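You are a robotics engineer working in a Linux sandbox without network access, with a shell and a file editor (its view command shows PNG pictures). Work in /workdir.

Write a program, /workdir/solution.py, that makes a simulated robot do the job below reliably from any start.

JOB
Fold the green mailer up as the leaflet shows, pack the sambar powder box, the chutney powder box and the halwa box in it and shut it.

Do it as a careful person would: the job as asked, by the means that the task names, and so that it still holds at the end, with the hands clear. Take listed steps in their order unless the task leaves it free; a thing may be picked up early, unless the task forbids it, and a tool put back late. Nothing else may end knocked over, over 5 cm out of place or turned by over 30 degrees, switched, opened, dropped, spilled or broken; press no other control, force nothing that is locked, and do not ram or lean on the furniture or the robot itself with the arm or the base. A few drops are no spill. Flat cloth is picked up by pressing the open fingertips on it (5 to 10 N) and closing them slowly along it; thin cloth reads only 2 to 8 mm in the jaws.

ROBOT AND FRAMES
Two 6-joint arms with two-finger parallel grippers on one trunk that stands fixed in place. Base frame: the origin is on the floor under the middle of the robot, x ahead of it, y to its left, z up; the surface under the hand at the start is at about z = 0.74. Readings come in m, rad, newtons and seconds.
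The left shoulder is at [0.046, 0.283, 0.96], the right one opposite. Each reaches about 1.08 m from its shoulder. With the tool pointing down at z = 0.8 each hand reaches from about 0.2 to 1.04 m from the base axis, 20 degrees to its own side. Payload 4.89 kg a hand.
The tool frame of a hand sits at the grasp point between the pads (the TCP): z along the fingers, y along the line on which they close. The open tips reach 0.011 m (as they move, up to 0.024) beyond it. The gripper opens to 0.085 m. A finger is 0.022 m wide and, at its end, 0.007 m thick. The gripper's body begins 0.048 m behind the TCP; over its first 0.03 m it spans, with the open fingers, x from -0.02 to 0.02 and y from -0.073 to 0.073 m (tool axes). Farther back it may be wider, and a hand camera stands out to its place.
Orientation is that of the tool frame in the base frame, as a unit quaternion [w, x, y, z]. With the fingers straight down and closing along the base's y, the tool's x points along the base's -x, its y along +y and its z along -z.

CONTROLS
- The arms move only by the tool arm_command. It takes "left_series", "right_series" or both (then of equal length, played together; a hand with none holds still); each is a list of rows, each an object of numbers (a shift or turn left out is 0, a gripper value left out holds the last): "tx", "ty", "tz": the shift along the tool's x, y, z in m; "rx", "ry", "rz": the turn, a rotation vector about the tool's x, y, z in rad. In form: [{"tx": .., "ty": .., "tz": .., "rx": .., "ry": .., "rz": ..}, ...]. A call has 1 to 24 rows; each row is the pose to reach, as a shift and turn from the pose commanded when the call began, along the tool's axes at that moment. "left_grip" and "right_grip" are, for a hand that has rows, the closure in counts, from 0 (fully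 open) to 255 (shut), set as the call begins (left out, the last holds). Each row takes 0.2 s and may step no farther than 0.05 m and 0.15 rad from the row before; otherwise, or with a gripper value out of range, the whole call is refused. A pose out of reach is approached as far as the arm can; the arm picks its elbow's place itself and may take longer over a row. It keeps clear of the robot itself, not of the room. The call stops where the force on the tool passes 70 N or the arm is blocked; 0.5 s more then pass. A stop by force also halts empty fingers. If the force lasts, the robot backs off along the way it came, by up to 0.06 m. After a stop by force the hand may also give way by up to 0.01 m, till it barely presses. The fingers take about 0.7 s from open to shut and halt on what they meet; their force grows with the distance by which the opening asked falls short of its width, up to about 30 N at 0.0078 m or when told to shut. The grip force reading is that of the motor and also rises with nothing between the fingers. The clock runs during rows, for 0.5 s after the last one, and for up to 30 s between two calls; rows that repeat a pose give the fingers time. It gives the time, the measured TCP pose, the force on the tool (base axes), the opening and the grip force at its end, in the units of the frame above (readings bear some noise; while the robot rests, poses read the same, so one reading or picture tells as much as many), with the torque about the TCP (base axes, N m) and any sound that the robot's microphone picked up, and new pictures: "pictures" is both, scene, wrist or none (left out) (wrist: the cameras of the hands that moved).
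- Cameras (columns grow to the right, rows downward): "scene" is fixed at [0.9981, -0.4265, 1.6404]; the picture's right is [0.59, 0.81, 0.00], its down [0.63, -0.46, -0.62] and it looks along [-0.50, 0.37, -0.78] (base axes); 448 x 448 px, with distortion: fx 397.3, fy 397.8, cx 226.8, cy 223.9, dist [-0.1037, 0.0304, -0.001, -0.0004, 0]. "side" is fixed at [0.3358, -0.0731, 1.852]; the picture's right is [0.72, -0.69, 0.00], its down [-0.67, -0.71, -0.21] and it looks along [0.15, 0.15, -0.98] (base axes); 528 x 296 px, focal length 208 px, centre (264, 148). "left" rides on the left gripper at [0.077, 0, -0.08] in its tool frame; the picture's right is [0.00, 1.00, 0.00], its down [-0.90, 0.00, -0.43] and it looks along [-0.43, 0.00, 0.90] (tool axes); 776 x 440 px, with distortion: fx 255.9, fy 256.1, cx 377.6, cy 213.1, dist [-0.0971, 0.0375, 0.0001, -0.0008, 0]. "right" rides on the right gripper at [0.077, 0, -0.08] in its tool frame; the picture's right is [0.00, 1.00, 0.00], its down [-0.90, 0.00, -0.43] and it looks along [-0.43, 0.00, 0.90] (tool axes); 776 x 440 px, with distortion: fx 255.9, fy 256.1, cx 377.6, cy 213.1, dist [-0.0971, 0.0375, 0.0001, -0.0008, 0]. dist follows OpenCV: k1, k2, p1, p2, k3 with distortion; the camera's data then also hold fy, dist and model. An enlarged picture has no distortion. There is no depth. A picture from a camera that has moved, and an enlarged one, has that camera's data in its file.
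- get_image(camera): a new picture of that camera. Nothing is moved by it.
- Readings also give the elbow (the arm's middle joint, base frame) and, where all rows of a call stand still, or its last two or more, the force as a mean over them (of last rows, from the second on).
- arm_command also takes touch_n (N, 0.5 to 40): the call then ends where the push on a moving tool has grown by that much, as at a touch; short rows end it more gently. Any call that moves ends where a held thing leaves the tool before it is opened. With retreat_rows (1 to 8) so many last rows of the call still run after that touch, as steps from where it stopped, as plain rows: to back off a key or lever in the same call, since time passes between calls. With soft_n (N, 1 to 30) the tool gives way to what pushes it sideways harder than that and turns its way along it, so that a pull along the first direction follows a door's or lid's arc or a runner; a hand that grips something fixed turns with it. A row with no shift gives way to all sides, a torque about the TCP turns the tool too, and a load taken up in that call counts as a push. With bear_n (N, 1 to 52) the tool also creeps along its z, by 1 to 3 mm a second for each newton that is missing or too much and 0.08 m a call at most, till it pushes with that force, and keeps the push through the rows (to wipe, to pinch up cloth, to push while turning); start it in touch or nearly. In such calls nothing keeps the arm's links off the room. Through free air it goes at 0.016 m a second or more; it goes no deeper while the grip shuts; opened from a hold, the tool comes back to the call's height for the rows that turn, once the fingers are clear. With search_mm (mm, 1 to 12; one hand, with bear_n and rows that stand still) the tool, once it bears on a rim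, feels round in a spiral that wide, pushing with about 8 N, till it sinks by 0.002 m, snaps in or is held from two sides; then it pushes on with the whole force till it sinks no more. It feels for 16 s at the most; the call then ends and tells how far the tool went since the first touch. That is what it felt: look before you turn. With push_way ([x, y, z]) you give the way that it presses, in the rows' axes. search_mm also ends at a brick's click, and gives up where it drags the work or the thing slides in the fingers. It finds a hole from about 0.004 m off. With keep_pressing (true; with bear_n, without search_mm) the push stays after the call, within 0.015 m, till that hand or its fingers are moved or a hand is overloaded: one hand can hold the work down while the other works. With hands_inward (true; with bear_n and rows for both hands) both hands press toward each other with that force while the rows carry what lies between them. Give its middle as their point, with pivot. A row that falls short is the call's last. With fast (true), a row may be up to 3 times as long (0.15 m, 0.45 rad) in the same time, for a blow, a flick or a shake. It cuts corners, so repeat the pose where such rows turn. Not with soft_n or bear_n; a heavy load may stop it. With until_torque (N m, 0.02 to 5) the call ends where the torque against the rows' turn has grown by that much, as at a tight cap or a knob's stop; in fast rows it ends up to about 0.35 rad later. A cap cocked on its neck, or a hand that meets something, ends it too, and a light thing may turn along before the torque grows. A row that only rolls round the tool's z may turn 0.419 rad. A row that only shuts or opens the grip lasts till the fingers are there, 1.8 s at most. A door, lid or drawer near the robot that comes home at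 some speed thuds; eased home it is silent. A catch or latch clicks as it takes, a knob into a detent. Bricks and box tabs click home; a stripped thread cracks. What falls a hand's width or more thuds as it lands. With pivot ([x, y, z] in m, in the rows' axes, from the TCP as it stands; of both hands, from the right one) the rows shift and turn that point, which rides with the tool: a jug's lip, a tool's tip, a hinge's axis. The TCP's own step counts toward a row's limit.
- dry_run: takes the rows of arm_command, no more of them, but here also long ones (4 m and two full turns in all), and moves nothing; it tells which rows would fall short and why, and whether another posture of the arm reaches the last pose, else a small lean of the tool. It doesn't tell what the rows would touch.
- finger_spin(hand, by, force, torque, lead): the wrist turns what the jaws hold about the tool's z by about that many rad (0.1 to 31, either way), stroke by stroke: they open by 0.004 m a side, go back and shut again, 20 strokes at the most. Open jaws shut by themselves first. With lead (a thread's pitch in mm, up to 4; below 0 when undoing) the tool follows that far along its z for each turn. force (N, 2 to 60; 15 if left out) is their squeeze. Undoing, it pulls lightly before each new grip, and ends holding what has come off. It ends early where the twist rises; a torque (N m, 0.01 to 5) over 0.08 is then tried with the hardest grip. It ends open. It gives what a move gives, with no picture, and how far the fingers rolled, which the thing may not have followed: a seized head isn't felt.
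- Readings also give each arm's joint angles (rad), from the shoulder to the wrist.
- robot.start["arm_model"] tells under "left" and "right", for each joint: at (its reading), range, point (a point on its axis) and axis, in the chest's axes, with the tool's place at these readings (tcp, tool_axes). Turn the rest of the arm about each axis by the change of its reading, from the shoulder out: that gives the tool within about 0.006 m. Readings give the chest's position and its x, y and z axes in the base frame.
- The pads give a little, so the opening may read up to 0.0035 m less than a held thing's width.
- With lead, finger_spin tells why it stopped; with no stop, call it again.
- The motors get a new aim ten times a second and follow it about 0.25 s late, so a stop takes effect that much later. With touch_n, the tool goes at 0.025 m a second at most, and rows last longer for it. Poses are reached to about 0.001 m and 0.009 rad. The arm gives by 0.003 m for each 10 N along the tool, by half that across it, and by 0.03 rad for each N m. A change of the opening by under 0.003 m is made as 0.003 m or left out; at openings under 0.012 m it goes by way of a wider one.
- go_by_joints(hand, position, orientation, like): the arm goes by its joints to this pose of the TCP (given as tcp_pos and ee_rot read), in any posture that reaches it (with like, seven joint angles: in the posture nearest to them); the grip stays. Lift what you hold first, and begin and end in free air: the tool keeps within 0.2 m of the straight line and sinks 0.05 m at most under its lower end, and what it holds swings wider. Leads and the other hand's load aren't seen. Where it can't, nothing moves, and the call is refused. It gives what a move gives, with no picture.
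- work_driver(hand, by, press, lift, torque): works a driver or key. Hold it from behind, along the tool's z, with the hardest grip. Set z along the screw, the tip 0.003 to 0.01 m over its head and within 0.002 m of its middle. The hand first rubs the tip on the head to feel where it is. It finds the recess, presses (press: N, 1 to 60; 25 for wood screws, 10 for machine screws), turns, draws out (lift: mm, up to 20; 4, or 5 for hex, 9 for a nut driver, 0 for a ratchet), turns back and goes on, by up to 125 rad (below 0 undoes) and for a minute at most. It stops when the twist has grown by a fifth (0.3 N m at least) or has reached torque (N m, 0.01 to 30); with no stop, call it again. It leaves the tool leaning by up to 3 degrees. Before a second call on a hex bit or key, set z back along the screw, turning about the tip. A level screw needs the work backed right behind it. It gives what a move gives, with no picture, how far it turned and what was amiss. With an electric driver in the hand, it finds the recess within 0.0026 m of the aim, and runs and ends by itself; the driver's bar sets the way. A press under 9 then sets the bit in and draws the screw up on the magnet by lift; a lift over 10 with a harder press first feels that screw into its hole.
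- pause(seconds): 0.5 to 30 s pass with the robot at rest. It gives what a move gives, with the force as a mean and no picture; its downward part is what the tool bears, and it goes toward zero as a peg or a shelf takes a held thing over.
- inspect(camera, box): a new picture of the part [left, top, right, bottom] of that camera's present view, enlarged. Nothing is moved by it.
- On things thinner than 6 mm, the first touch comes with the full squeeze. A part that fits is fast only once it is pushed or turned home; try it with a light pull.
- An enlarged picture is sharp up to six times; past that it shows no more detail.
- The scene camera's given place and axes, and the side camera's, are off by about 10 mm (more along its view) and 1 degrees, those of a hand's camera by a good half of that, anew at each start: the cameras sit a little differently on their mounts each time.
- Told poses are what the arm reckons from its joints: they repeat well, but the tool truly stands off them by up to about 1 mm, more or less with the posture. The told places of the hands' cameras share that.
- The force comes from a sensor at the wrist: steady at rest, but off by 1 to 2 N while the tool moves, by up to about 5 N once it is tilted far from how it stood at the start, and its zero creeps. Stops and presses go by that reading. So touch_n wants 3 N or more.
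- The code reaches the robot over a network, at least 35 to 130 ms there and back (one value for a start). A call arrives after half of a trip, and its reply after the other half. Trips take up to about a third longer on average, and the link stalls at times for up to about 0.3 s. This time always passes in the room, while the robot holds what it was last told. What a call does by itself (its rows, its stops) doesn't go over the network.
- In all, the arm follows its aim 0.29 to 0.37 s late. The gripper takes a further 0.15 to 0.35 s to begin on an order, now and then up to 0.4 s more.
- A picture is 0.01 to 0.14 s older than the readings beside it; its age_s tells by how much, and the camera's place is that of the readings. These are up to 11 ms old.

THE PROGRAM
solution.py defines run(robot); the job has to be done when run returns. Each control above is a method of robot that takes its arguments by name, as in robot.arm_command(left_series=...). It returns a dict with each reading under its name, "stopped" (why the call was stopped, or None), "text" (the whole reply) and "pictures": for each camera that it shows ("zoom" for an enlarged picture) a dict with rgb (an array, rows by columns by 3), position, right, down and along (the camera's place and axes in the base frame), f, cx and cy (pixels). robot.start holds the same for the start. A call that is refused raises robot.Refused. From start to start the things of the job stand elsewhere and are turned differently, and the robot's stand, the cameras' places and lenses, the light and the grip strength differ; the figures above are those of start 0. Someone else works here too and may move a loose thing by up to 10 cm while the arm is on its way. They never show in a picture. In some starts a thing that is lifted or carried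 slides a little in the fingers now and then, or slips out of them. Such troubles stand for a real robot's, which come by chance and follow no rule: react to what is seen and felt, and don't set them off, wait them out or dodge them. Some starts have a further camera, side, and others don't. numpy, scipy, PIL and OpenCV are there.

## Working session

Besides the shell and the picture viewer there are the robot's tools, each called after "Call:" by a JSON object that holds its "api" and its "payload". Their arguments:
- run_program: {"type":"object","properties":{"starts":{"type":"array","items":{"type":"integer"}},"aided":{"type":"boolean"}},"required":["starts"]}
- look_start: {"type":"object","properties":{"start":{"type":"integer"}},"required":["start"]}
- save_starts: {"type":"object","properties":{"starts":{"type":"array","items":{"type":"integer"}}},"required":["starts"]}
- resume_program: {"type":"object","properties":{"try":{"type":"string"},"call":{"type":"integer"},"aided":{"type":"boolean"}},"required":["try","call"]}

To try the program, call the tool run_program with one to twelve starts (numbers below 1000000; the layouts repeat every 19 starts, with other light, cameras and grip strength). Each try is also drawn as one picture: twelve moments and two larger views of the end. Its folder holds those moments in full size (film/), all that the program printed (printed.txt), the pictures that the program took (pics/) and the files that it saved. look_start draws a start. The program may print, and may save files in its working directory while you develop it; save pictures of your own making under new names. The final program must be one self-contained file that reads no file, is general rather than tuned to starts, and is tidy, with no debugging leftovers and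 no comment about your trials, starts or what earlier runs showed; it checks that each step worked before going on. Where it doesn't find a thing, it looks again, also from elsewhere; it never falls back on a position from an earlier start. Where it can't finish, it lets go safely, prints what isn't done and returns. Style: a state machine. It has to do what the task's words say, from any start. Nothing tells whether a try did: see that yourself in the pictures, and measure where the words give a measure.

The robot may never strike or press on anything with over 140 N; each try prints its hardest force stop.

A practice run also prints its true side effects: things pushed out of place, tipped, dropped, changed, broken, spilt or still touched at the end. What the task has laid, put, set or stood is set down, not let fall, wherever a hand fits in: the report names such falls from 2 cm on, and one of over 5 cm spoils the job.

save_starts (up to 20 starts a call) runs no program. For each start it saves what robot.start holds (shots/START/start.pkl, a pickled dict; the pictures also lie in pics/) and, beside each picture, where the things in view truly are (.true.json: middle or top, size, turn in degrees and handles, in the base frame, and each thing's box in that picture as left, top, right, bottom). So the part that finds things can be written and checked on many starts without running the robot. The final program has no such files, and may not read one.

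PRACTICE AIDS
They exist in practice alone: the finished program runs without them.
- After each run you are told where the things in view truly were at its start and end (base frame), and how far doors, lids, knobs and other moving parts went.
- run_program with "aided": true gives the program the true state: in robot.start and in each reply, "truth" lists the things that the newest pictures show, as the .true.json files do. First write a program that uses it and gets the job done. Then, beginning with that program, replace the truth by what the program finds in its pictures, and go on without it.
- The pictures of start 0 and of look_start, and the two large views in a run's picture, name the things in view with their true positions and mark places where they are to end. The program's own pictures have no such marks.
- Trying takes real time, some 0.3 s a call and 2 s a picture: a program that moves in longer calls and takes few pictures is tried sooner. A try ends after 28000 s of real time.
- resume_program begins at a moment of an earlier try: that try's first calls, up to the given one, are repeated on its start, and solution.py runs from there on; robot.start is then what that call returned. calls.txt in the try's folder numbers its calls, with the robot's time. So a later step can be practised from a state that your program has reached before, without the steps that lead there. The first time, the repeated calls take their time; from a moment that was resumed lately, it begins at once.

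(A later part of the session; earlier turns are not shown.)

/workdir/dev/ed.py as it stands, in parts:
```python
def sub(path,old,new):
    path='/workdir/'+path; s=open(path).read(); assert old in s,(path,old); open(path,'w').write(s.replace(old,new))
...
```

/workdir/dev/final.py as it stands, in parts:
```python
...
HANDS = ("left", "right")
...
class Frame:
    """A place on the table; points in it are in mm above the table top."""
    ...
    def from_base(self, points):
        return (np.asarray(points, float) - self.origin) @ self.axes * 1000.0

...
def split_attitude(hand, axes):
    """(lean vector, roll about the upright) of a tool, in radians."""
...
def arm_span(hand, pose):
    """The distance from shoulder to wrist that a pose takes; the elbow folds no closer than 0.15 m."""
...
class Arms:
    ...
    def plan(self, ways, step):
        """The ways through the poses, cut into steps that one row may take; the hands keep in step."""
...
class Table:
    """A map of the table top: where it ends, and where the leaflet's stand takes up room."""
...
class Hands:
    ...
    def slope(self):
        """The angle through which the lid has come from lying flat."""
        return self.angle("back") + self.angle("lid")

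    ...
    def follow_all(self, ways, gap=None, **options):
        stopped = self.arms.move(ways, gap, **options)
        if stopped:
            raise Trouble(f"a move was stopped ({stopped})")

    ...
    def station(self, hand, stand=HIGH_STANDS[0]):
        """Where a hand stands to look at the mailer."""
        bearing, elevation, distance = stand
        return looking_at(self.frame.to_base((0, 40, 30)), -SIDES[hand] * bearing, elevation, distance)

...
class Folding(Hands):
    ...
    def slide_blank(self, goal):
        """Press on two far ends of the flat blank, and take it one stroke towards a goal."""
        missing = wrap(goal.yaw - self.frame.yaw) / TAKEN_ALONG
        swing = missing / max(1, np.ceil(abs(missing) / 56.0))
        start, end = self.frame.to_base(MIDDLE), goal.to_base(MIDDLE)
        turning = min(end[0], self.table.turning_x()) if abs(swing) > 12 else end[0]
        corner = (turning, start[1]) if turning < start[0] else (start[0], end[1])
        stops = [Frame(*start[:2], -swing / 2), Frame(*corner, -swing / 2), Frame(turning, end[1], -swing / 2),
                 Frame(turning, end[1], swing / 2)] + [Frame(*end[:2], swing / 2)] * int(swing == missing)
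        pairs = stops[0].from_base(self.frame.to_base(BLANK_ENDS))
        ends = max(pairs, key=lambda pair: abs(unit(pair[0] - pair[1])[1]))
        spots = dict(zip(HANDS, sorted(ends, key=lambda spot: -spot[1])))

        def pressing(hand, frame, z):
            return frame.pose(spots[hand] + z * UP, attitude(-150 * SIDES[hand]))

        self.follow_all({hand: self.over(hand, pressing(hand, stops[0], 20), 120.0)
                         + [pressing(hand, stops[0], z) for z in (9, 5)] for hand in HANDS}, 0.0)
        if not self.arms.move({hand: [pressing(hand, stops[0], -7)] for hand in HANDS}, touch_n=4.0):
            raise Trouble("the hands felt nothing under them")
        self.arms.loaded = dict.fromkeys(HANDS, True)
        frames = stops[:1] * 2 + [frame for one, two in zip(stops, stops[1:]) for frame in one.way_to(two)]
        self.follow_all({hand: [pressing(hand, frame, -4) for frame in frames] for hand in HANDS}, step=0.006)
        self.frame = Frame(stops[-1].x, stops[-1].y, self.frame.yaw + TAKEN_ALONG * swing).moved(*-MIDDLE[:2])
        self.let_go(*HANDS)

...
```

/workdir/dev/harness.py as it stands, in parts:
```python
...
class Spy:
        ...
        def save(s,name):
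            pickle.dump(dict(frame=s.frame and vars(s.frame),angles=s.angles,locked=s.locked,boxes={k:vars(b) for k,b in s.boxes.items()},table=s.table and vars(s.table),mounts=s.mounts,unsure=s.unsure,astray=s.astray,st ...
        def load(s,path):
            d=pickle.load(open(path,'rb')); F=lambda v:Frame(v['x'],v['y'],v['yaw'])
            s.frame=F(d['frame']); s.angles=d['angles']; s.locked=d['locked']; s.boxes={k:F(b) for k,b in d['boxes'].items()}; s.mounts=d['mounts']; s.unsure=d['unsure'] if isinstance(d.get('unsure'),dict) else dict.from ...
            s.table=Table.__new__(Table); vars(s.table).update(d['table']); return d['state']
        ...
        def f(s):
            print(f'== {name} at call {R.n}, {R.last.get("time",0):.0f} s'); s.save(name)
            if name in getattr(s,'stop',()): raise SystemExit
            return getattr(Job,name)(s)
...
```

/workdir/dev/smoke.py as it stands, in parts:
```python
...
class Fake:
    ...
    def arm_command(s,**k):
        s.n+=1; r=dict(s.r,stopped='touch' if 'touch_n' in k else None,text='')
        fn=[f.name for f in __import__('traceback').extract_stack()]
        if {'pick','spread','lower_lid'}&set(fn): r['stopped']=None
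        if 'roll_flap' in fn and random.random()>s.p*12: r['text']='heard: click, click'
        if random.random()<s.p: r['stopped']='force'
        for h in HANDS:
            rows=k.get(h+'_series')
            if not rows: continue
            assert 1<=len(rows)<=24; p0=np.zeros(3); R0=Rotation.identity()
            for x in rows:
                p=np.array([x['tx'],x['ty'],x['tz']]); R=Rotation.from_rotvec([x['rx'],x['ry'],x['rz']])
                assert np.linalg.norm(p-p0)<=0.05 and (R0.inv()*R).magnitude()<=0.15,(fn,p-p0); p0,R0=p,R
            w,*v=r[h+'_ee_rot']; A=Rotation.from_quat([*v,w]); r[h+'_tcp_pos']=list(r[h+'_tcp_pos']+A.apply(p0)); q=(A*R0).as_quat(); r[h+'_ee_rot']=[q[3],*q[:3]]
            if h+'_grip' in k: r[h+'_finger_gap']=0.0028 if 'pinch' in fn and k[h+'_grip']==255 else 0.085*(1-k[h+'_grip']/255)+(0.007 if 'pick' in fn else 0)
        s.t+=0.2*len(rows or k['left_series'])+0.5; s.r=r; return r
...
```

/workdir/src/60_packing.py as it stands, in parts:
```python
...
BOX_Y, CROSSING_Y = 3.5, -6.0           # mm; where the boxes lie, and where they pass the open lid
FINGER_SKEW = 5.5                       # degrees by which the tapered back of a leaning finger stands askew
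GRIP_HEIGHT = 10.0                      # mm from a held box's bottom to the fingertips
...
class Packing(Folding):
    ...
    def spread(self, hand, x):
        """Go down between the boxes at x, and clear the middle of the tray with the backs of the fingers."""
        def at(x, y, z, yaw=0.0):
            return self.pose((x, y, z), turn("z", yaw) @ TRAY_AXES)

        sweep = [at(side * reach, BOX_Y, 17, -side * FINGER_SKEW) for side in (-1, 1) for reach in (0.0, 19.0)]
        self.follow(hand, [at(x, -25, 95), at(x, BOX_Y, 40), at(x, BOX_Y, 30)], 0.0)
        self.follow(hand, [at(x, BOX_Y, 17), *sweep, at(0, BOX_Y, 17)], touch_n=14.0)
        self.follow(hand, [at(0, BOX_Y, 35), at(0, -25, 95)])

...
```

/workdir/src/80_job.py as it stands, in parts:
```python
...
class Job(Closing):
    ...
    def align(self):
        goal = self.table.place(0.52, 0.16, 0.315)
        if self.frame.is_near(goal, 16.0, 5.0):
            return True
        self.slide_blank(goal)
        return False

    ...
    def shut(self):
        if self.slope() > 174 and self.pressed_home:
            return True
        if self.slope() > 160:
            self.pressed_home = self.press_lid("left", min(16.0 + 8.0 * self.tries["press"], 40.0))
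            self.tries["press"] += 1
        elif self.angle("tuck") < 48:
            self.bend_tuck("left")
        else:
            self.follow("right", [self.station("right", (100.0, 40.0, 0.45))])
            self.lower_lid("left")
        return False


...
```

```bash
cd /workdir && sed -n '1,/== front/p' runs/053_start25/log.txt | cut -c1-200; sed -n 48,58p runs/053_start25/calls.txt; grep -B6 -A3 '!!' runs/04[5-7]_start6/log.txt | cut -c1-190 | head -40
```

```text
== survey at call 0, 0 s
[12] surveyed 0.98 near 0.190 far 0.730 turning 0.458 | L[ 0.5 -0.2  0.7] R[-0.5 -0.7 -0.6] | d[-0.1 -0.1] 0.0 t0 | 
== clear at call 12, 13 s
[15] sambar seen [-0.1 -0.7] 0.0 contrast 0.61 | L[ 0.3 -1.1  0. ] R[-0.7 -0.7 -0.4] | d[-0.1 -0.2] 0.0 t0 | 
[19] sambar seen [ 0.1 -1.1] 0.0 contrast 0.45 | L[-0.2 -0.1  0.8] R[-0.5 -0.6 -0.1] | d[-0.1 -0.2] 0.0 t0 | 
[20] gripped 51.9 lean 15.0 | L[ 0.1 -0.2  1. ] R[-0.7 -0.6 -0.2] | d[-0.1 -0.2] 0.0 t0 | 
[23] down [ -96.  -327.8    9.7] | L[-0.1 -0.4  1.4] R[-0.2 -0.6 -0.5] | d[-0.1 -0.1] 0.1 t0 | 
[29] look2  q0.97 0.486 0.068 -173 err[-1.2 -0.2] -0.0 
== clear at call 29, 40 s
== align at call 41, 59 s
[46] slid | L[-4.3  0.6  9.7] R[ 4.6 -3.1 11.7] | d[-21.4   4.8] 4.5 t0 | 
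[51] look2  q1.00 0.438 0.046 -127 err[-0.8 -0.1] 0.0 
== align at call 51, 82 s
  !! call 55 stopped in row 14 (right hand): the force on the tool passed its limit at 70 N (the readings are from after the stop); the commanded pose is now the measured one
While turning the blank to face the robot: a move was stopped (stopped in row 14 (right hand): the force on the tool passed its limit at 70 N (the readings are from after the stop); the commanded pose
[55] recover | L[-0.3  0.9 -0.5] R[ 0.7 -2.   5.2] | d[ 37.5 -15.1] 22.4 t0 | 
[63] look2  q0.99 0.403 0.024 -105 err[-0.3 -0. ] -0.0 
== align at call 63, 106 s
[66] slid | L[-2.2 -6.  12.6] R[ 0.2 -4.7 10.3] | d[ -5.  -13.3] -2.1 t0 | 
[71] look2  q0.99 0.402 0.004 -92 err[-0.5 -0. ] -0.0 
== align at call 71, 126 s
== front at call 71, 126 s
48 81.4 s arm_command
49 82.5 s pause
50 82.6 s get_image
51 82.7 s get_image
52 86.0 s arm_command
53 87.3 s arm_command
54 92.9 s arm_command
55 96.2 s arm_command
56 97.8 s arm_command
57 99.3 s arm_command
58 101.0 s arm_command
runs/046_start6/log.txt-[29] look2  q0.94 0.488 0.068 -174 err[ 0.5 -1.1] 0.1 
runs/046_start6/log.txt-== clear at call 29, 39 s
runs/046_start6/log.txt-== align at call 29, 39 s
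runs/046_start6/log.txt-[34] slid | L[-4.   1.6  8.1] R[ 3.2 -2.2  8.1] | d[-22.4   2.4] 3.2 t0 | 
runs/046_start6/log.txt-[39] look2  q0.98 0.440 0.047 -129 err[-0.4 -1.6] 0.1 
runs/046_start6/log.txt-== align at call 39, 63 s
runs/046_start6/log.txt:  !! call 43 stopped in row 21 (right hand): the force on the tool passed its limit at 70 N (the readings are from after the stop); the commanded pose is now the meas
runs/046_start6/log.txt-While turning the blank to face the robot: a move was stopped (stopped in row 21 (right hand): the force on the tool passed its limit at 70 N (the readings are from a
runs/046_start6/log.txt-[43] recover | L[ 1.8 -0.8  5.9] R[0.3 0.5 0.1] | d[ 56.1 -19.5] 29.8 t0 | 
runs/046_start6/log.txt-[51] look2  q0.98 0.391 0.017 -100 err[-0.7 -1.2] 0.1 
runs/046_start6/log.txt-== align at call 51, 88 s
runs/046_start6/log.txt:  !! call 54 stopped in row 8 (right hand): the force on the tool passed its limit at 70 N (the readings are from after the stop); the commanded pose is now the measu
runs/046_start6/log.txt-While turning the blank to face the robot: a move was stopped (stopped in row 8 (right hand): the force on the tool passed its limit at 70 N (the readings are from af
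runs/046_start6/log.txt-[54] recover | L[-0.   0.7  1. ] R[0.  1.1 1.2] | d[2.8 6.6] -0.6 t0 | 
runs/046_start6/log.txt-[62] look2  q0.98 0.398 0.013 -100 err[-0.6 -1.2] 0.2 
```

```bash
cd /workdir && cat > /tmp/q.py <<'EOF'
exec(open('/workdir/dev/harness.py').read())
np.set_printoptions(precision=3)
for path,call,row in (('053_start25/state051',1,14),('046_start6/state039',1,21),('046_start6/state051',0,8)):
    d=pickle.load(open(f'/workdir/runs/{path}.pkl','rb'))
    class A(Arms):
        def __init__(s): s.aim={h:(np.array([.5,0,1.]),DOWN) for h in HANDS}; s.loaded={}; s.k=0
        def move(s,ways,gap=None,step=0.045,**o):
            pl=s.plan(ways,step); s.aim={h:pl[h][-1] for h in pl}
            if step<0.01:
                for h in HANDS:
                    p=pl[h][call*24+row-1]; print(path,h,len(pl[h]),'first',pl[h][0][0],'at stop',p[0],np.degrees(split_attitude(h,p[1]))[2].round(),'span',arm_span(h,p).round(3),'on blank at first',j.f0.from_base(pl[h][0][0])[:2].round())
                raise Trouble
            return 'touch' if o else None
    j=Job(A()); f=d['frame']; j.frame=j.f0=Frame(f['x'],f['y'],f['yaw']); j.table=Table.__new__(Table); vars(j.table).update(d['table'])
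    with suppress(Trouble): j.align()
EOF
python /tmp/q.py; ls runs/053_start25/pics | head -30; grep -h "SHORT\|jj" runs/05[23]*/log.txt | head
```

```text
053_start25/state051 left 51 first [0.562 0.209 0.763] at stop [0.414 0.206 0.763] -19.0 span 0.294 on blank at first [-205.    0.]
053_start25/state051 right 51 first [ 0.314 -0.118  0.763] at stop [ 0.402 -0.203  0.763] 41.0 span 0.286 on blank at first [205.  -0.]
046_start6/state039 left 50 first [0.569 0.207 0.763] at stop [0.383 0.196 0.763] -9.0 span 0.273 on blank at first [-205.   -0.]
046_start6/state039 right 50 first [ 0.312 -0.113  0.763] at stop [ 0.438 -0.21   0.763] 51.0 span 0.314 on blank at first [205.   0.]
046_start6/state051 left 17 first [0.425 0.219 0.763] at stop [0.445 0.21  0.763] -36.0 span 0.32 on blank at first [-205.    0.]
046_start6/state051 right 17 first [ 0.357 -0.185  0.763] at stop [ 0.377 -0.194  0.763] 24.0 span 0.269 on blank at first [205.  -0.]
000_left.json
000_left.png
000_right.json
000_right.png
000_scene.json
000_scene.png
000_side.json
000_side.png
003_left.json
003_left.png
004_right.json
004_right.png
008_left.json
008_left.png
009_right.json
009_right.png
013_left.json
013_left.png
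014_right.json
014_right.png
018_left.json
018_left.png
023_left.json
023_left.png
034_left.json
034_left.png
035_right.json
035_right.png
038_left.json
038_left.png
  SHORT call 34 left 4 mm 0 deg [-0.124, 0.433, 0.0, 2.084, 2.749, 1.438, -0.504]
  SHORT call 110 right 4 mm 1 deg [0.365, 0.845, 0.0, 1.241, 2.08, 1.571, -2.766]
```

```bash
cd /workdir && ls runs/053_start25/film | head -4; python - <<'EOF'
from PIL import Image
import glob
a=[Image.open(f).convert('RGB') for f in ['runs/053_start25/pics/000_scene.png']+sorted(glob.glob('runs/053_start25/film/*'))[1:3]]
b=[Image.open(f).convert('RGB') for f in sorted(glob.glob('runs/053_start25/pics/06[23]_*.png'))]
W=Image.new('RGB',(1552,448+440))
for i,x in enumerate(a): W.paste(x.resize((448,448)),(448*i,0))
for i,x in enumerate(b): W.paste(x,(776*i,448))
W.save('/tmp/a.png'); print(len(b))
EOF
```

```text
00_0s.png
01_25s.png
02_69s.png
03_93s.png
2
```

View /tmp/a.png

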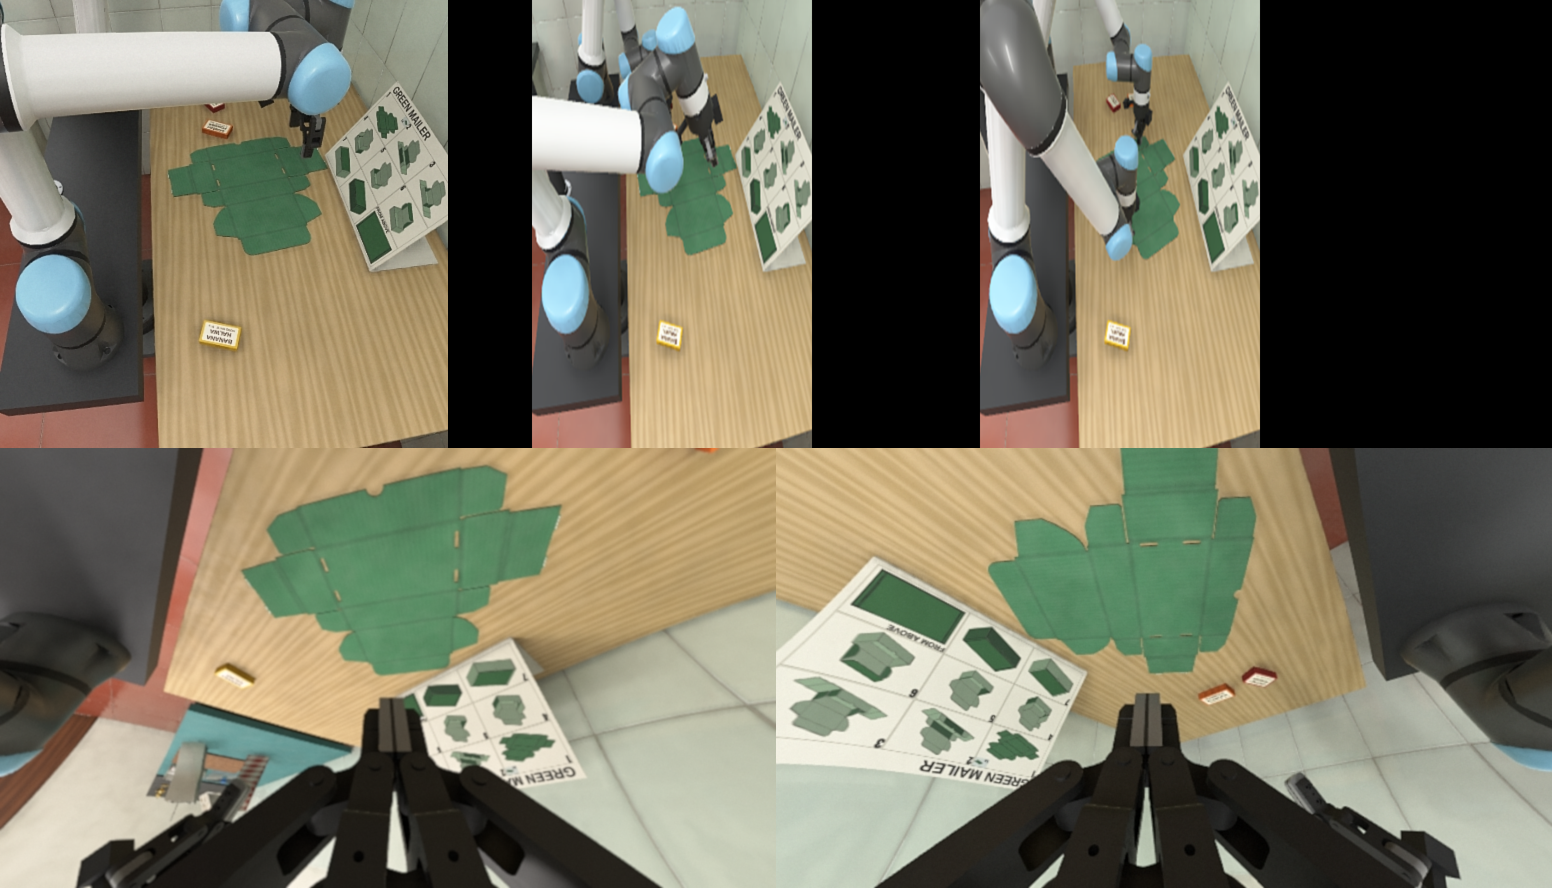

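```bash
cd /workdir; ls pics | head
```

```text
(no output)
```

```bash
cd /workdir; ls runs/*/pics/*zoom*.png | head -12; ls runs | head -5
```

```text
runs/002_start6/pics/001_zoom.png
runs/002_start6/pics/002_zoom.png
runs/002_start6/pics/003_zoom.png
runs/002_start6/pics/004_zoom.png
runs/002_start6/pics/005_zoom.png
runs/002_start6/pics/006_zoom.png
runs/002_start6/pics/009_zoom.png
runs/003_start6/pics/003_zoom.png
runs/003_start6/pics/004_zoom.png
runs/003_start6/pics/005_zoom.png
runs/003_start6/pics/006_zoom.png
runs/003_start6/pics/011_zoom.png
002_start6
003_start6
004_start9
005_start9
006_start9
```

```bash
cd /workdir && python - <<'EOF'
from PIL import Image
import glob
fs=sorted(glob.glob('runs/003_start6/pics/*zoom.png'))[:4]
a=[Image.open(f).convert('RGB') for f in fs]; print([x.size for x in a])
W=Image.new('RGB',(1400,1000))
for i,x in enumerate(a): x.thumbnail((700,500)); W.paste(x,(700*(i%2),500*(i//2)))
W.save('/tmp/a.png')
EOF
```

```text
[(776, 443), (776, 443), (776, 443), (776, 443)]
```

View /tmp/a.png

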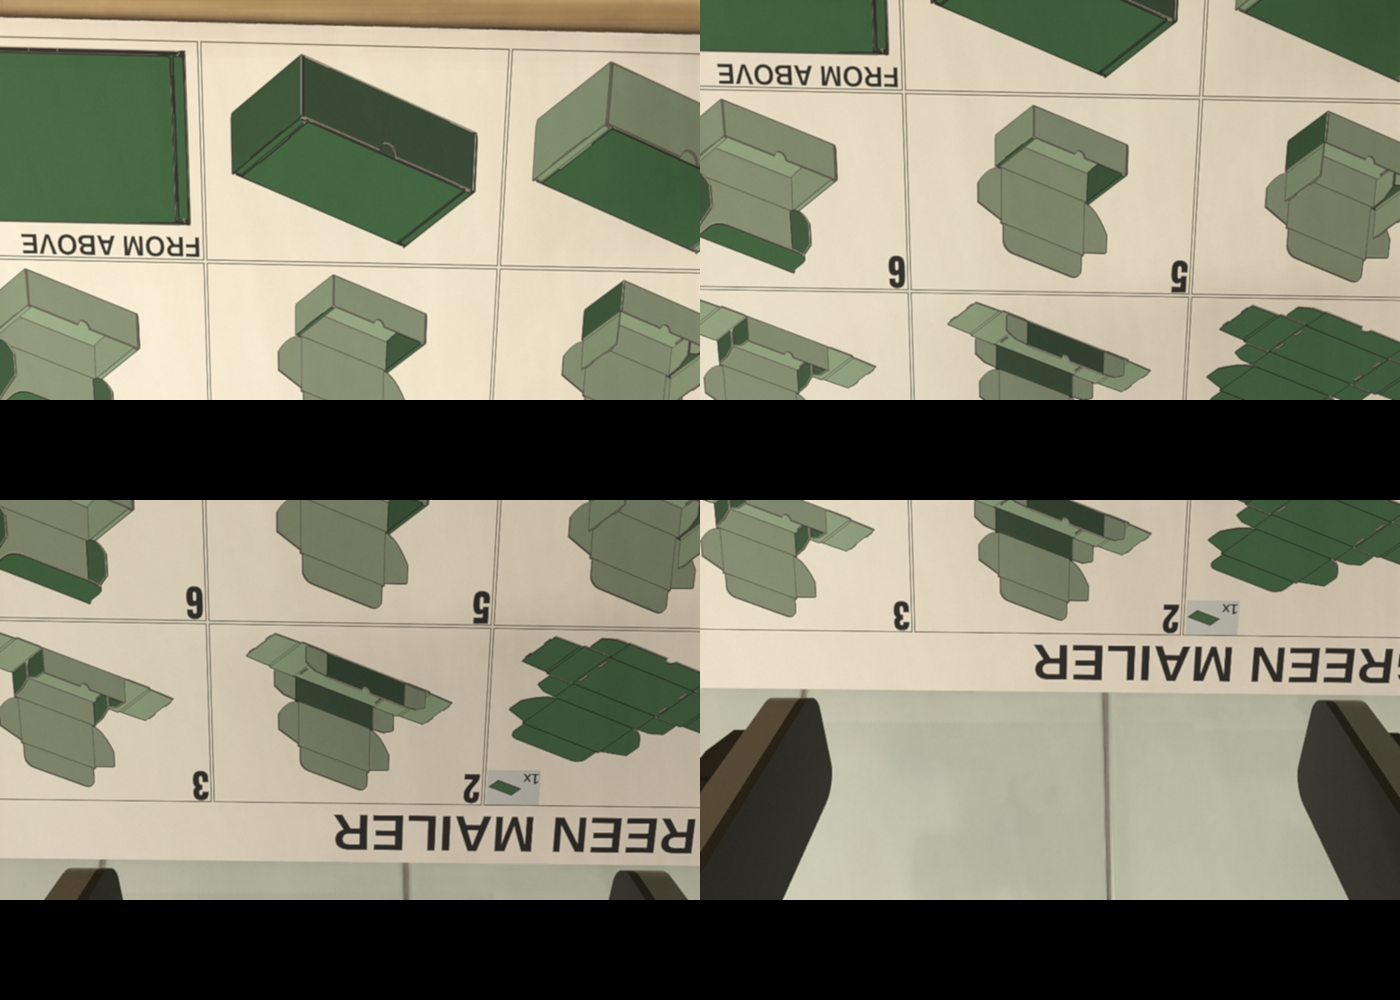

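```bash
cd /workdir && cat > /tmp/p8.py <<'EOF'
exec(open('/workdir/dev/ed.py').read())
P='src/60_packing.py'
sub(P,'FINGER_SKEW = 5.5 ','FINGER_SKEW = 8.5 ')
sub(P,'for reach in (0.0, 19.0)]','for reach in (0.0, 22.5)]')
F='src/50_folding.py'
sub(F,'for hand in HANDS}, step=0.006)','for hand in HANDS}, step=0.006, touch_n=35.0)')
J='src/80_job.py'
sub(J,'''        if self.slope() > 174 and self.pressed_home:
            return True
''','''        if self.slope() > 174 and self.pressed_home:
            self.follow_all({hand: [self.station(hand)] for hand in HANDS})
            return True
''')
sub('dev/smoke.py',"{'pick','spread','lower_lid'}&set(fn)","{'pick','spread','lower_lid'}&set(fn) or k.get('touch_n')==35")
EOF
python /tmp/p8.py && python dev/smoke.py 3 && cp dev/final.py solution.py
```

```text
1576 lines; longest 132
The mailer is folded, packed and shut.
427 calls 613 s
The mailer is folded, packed and shut. | The mailer is folded, packed and shut. | The mailer is folded, packed and shut. | 
```

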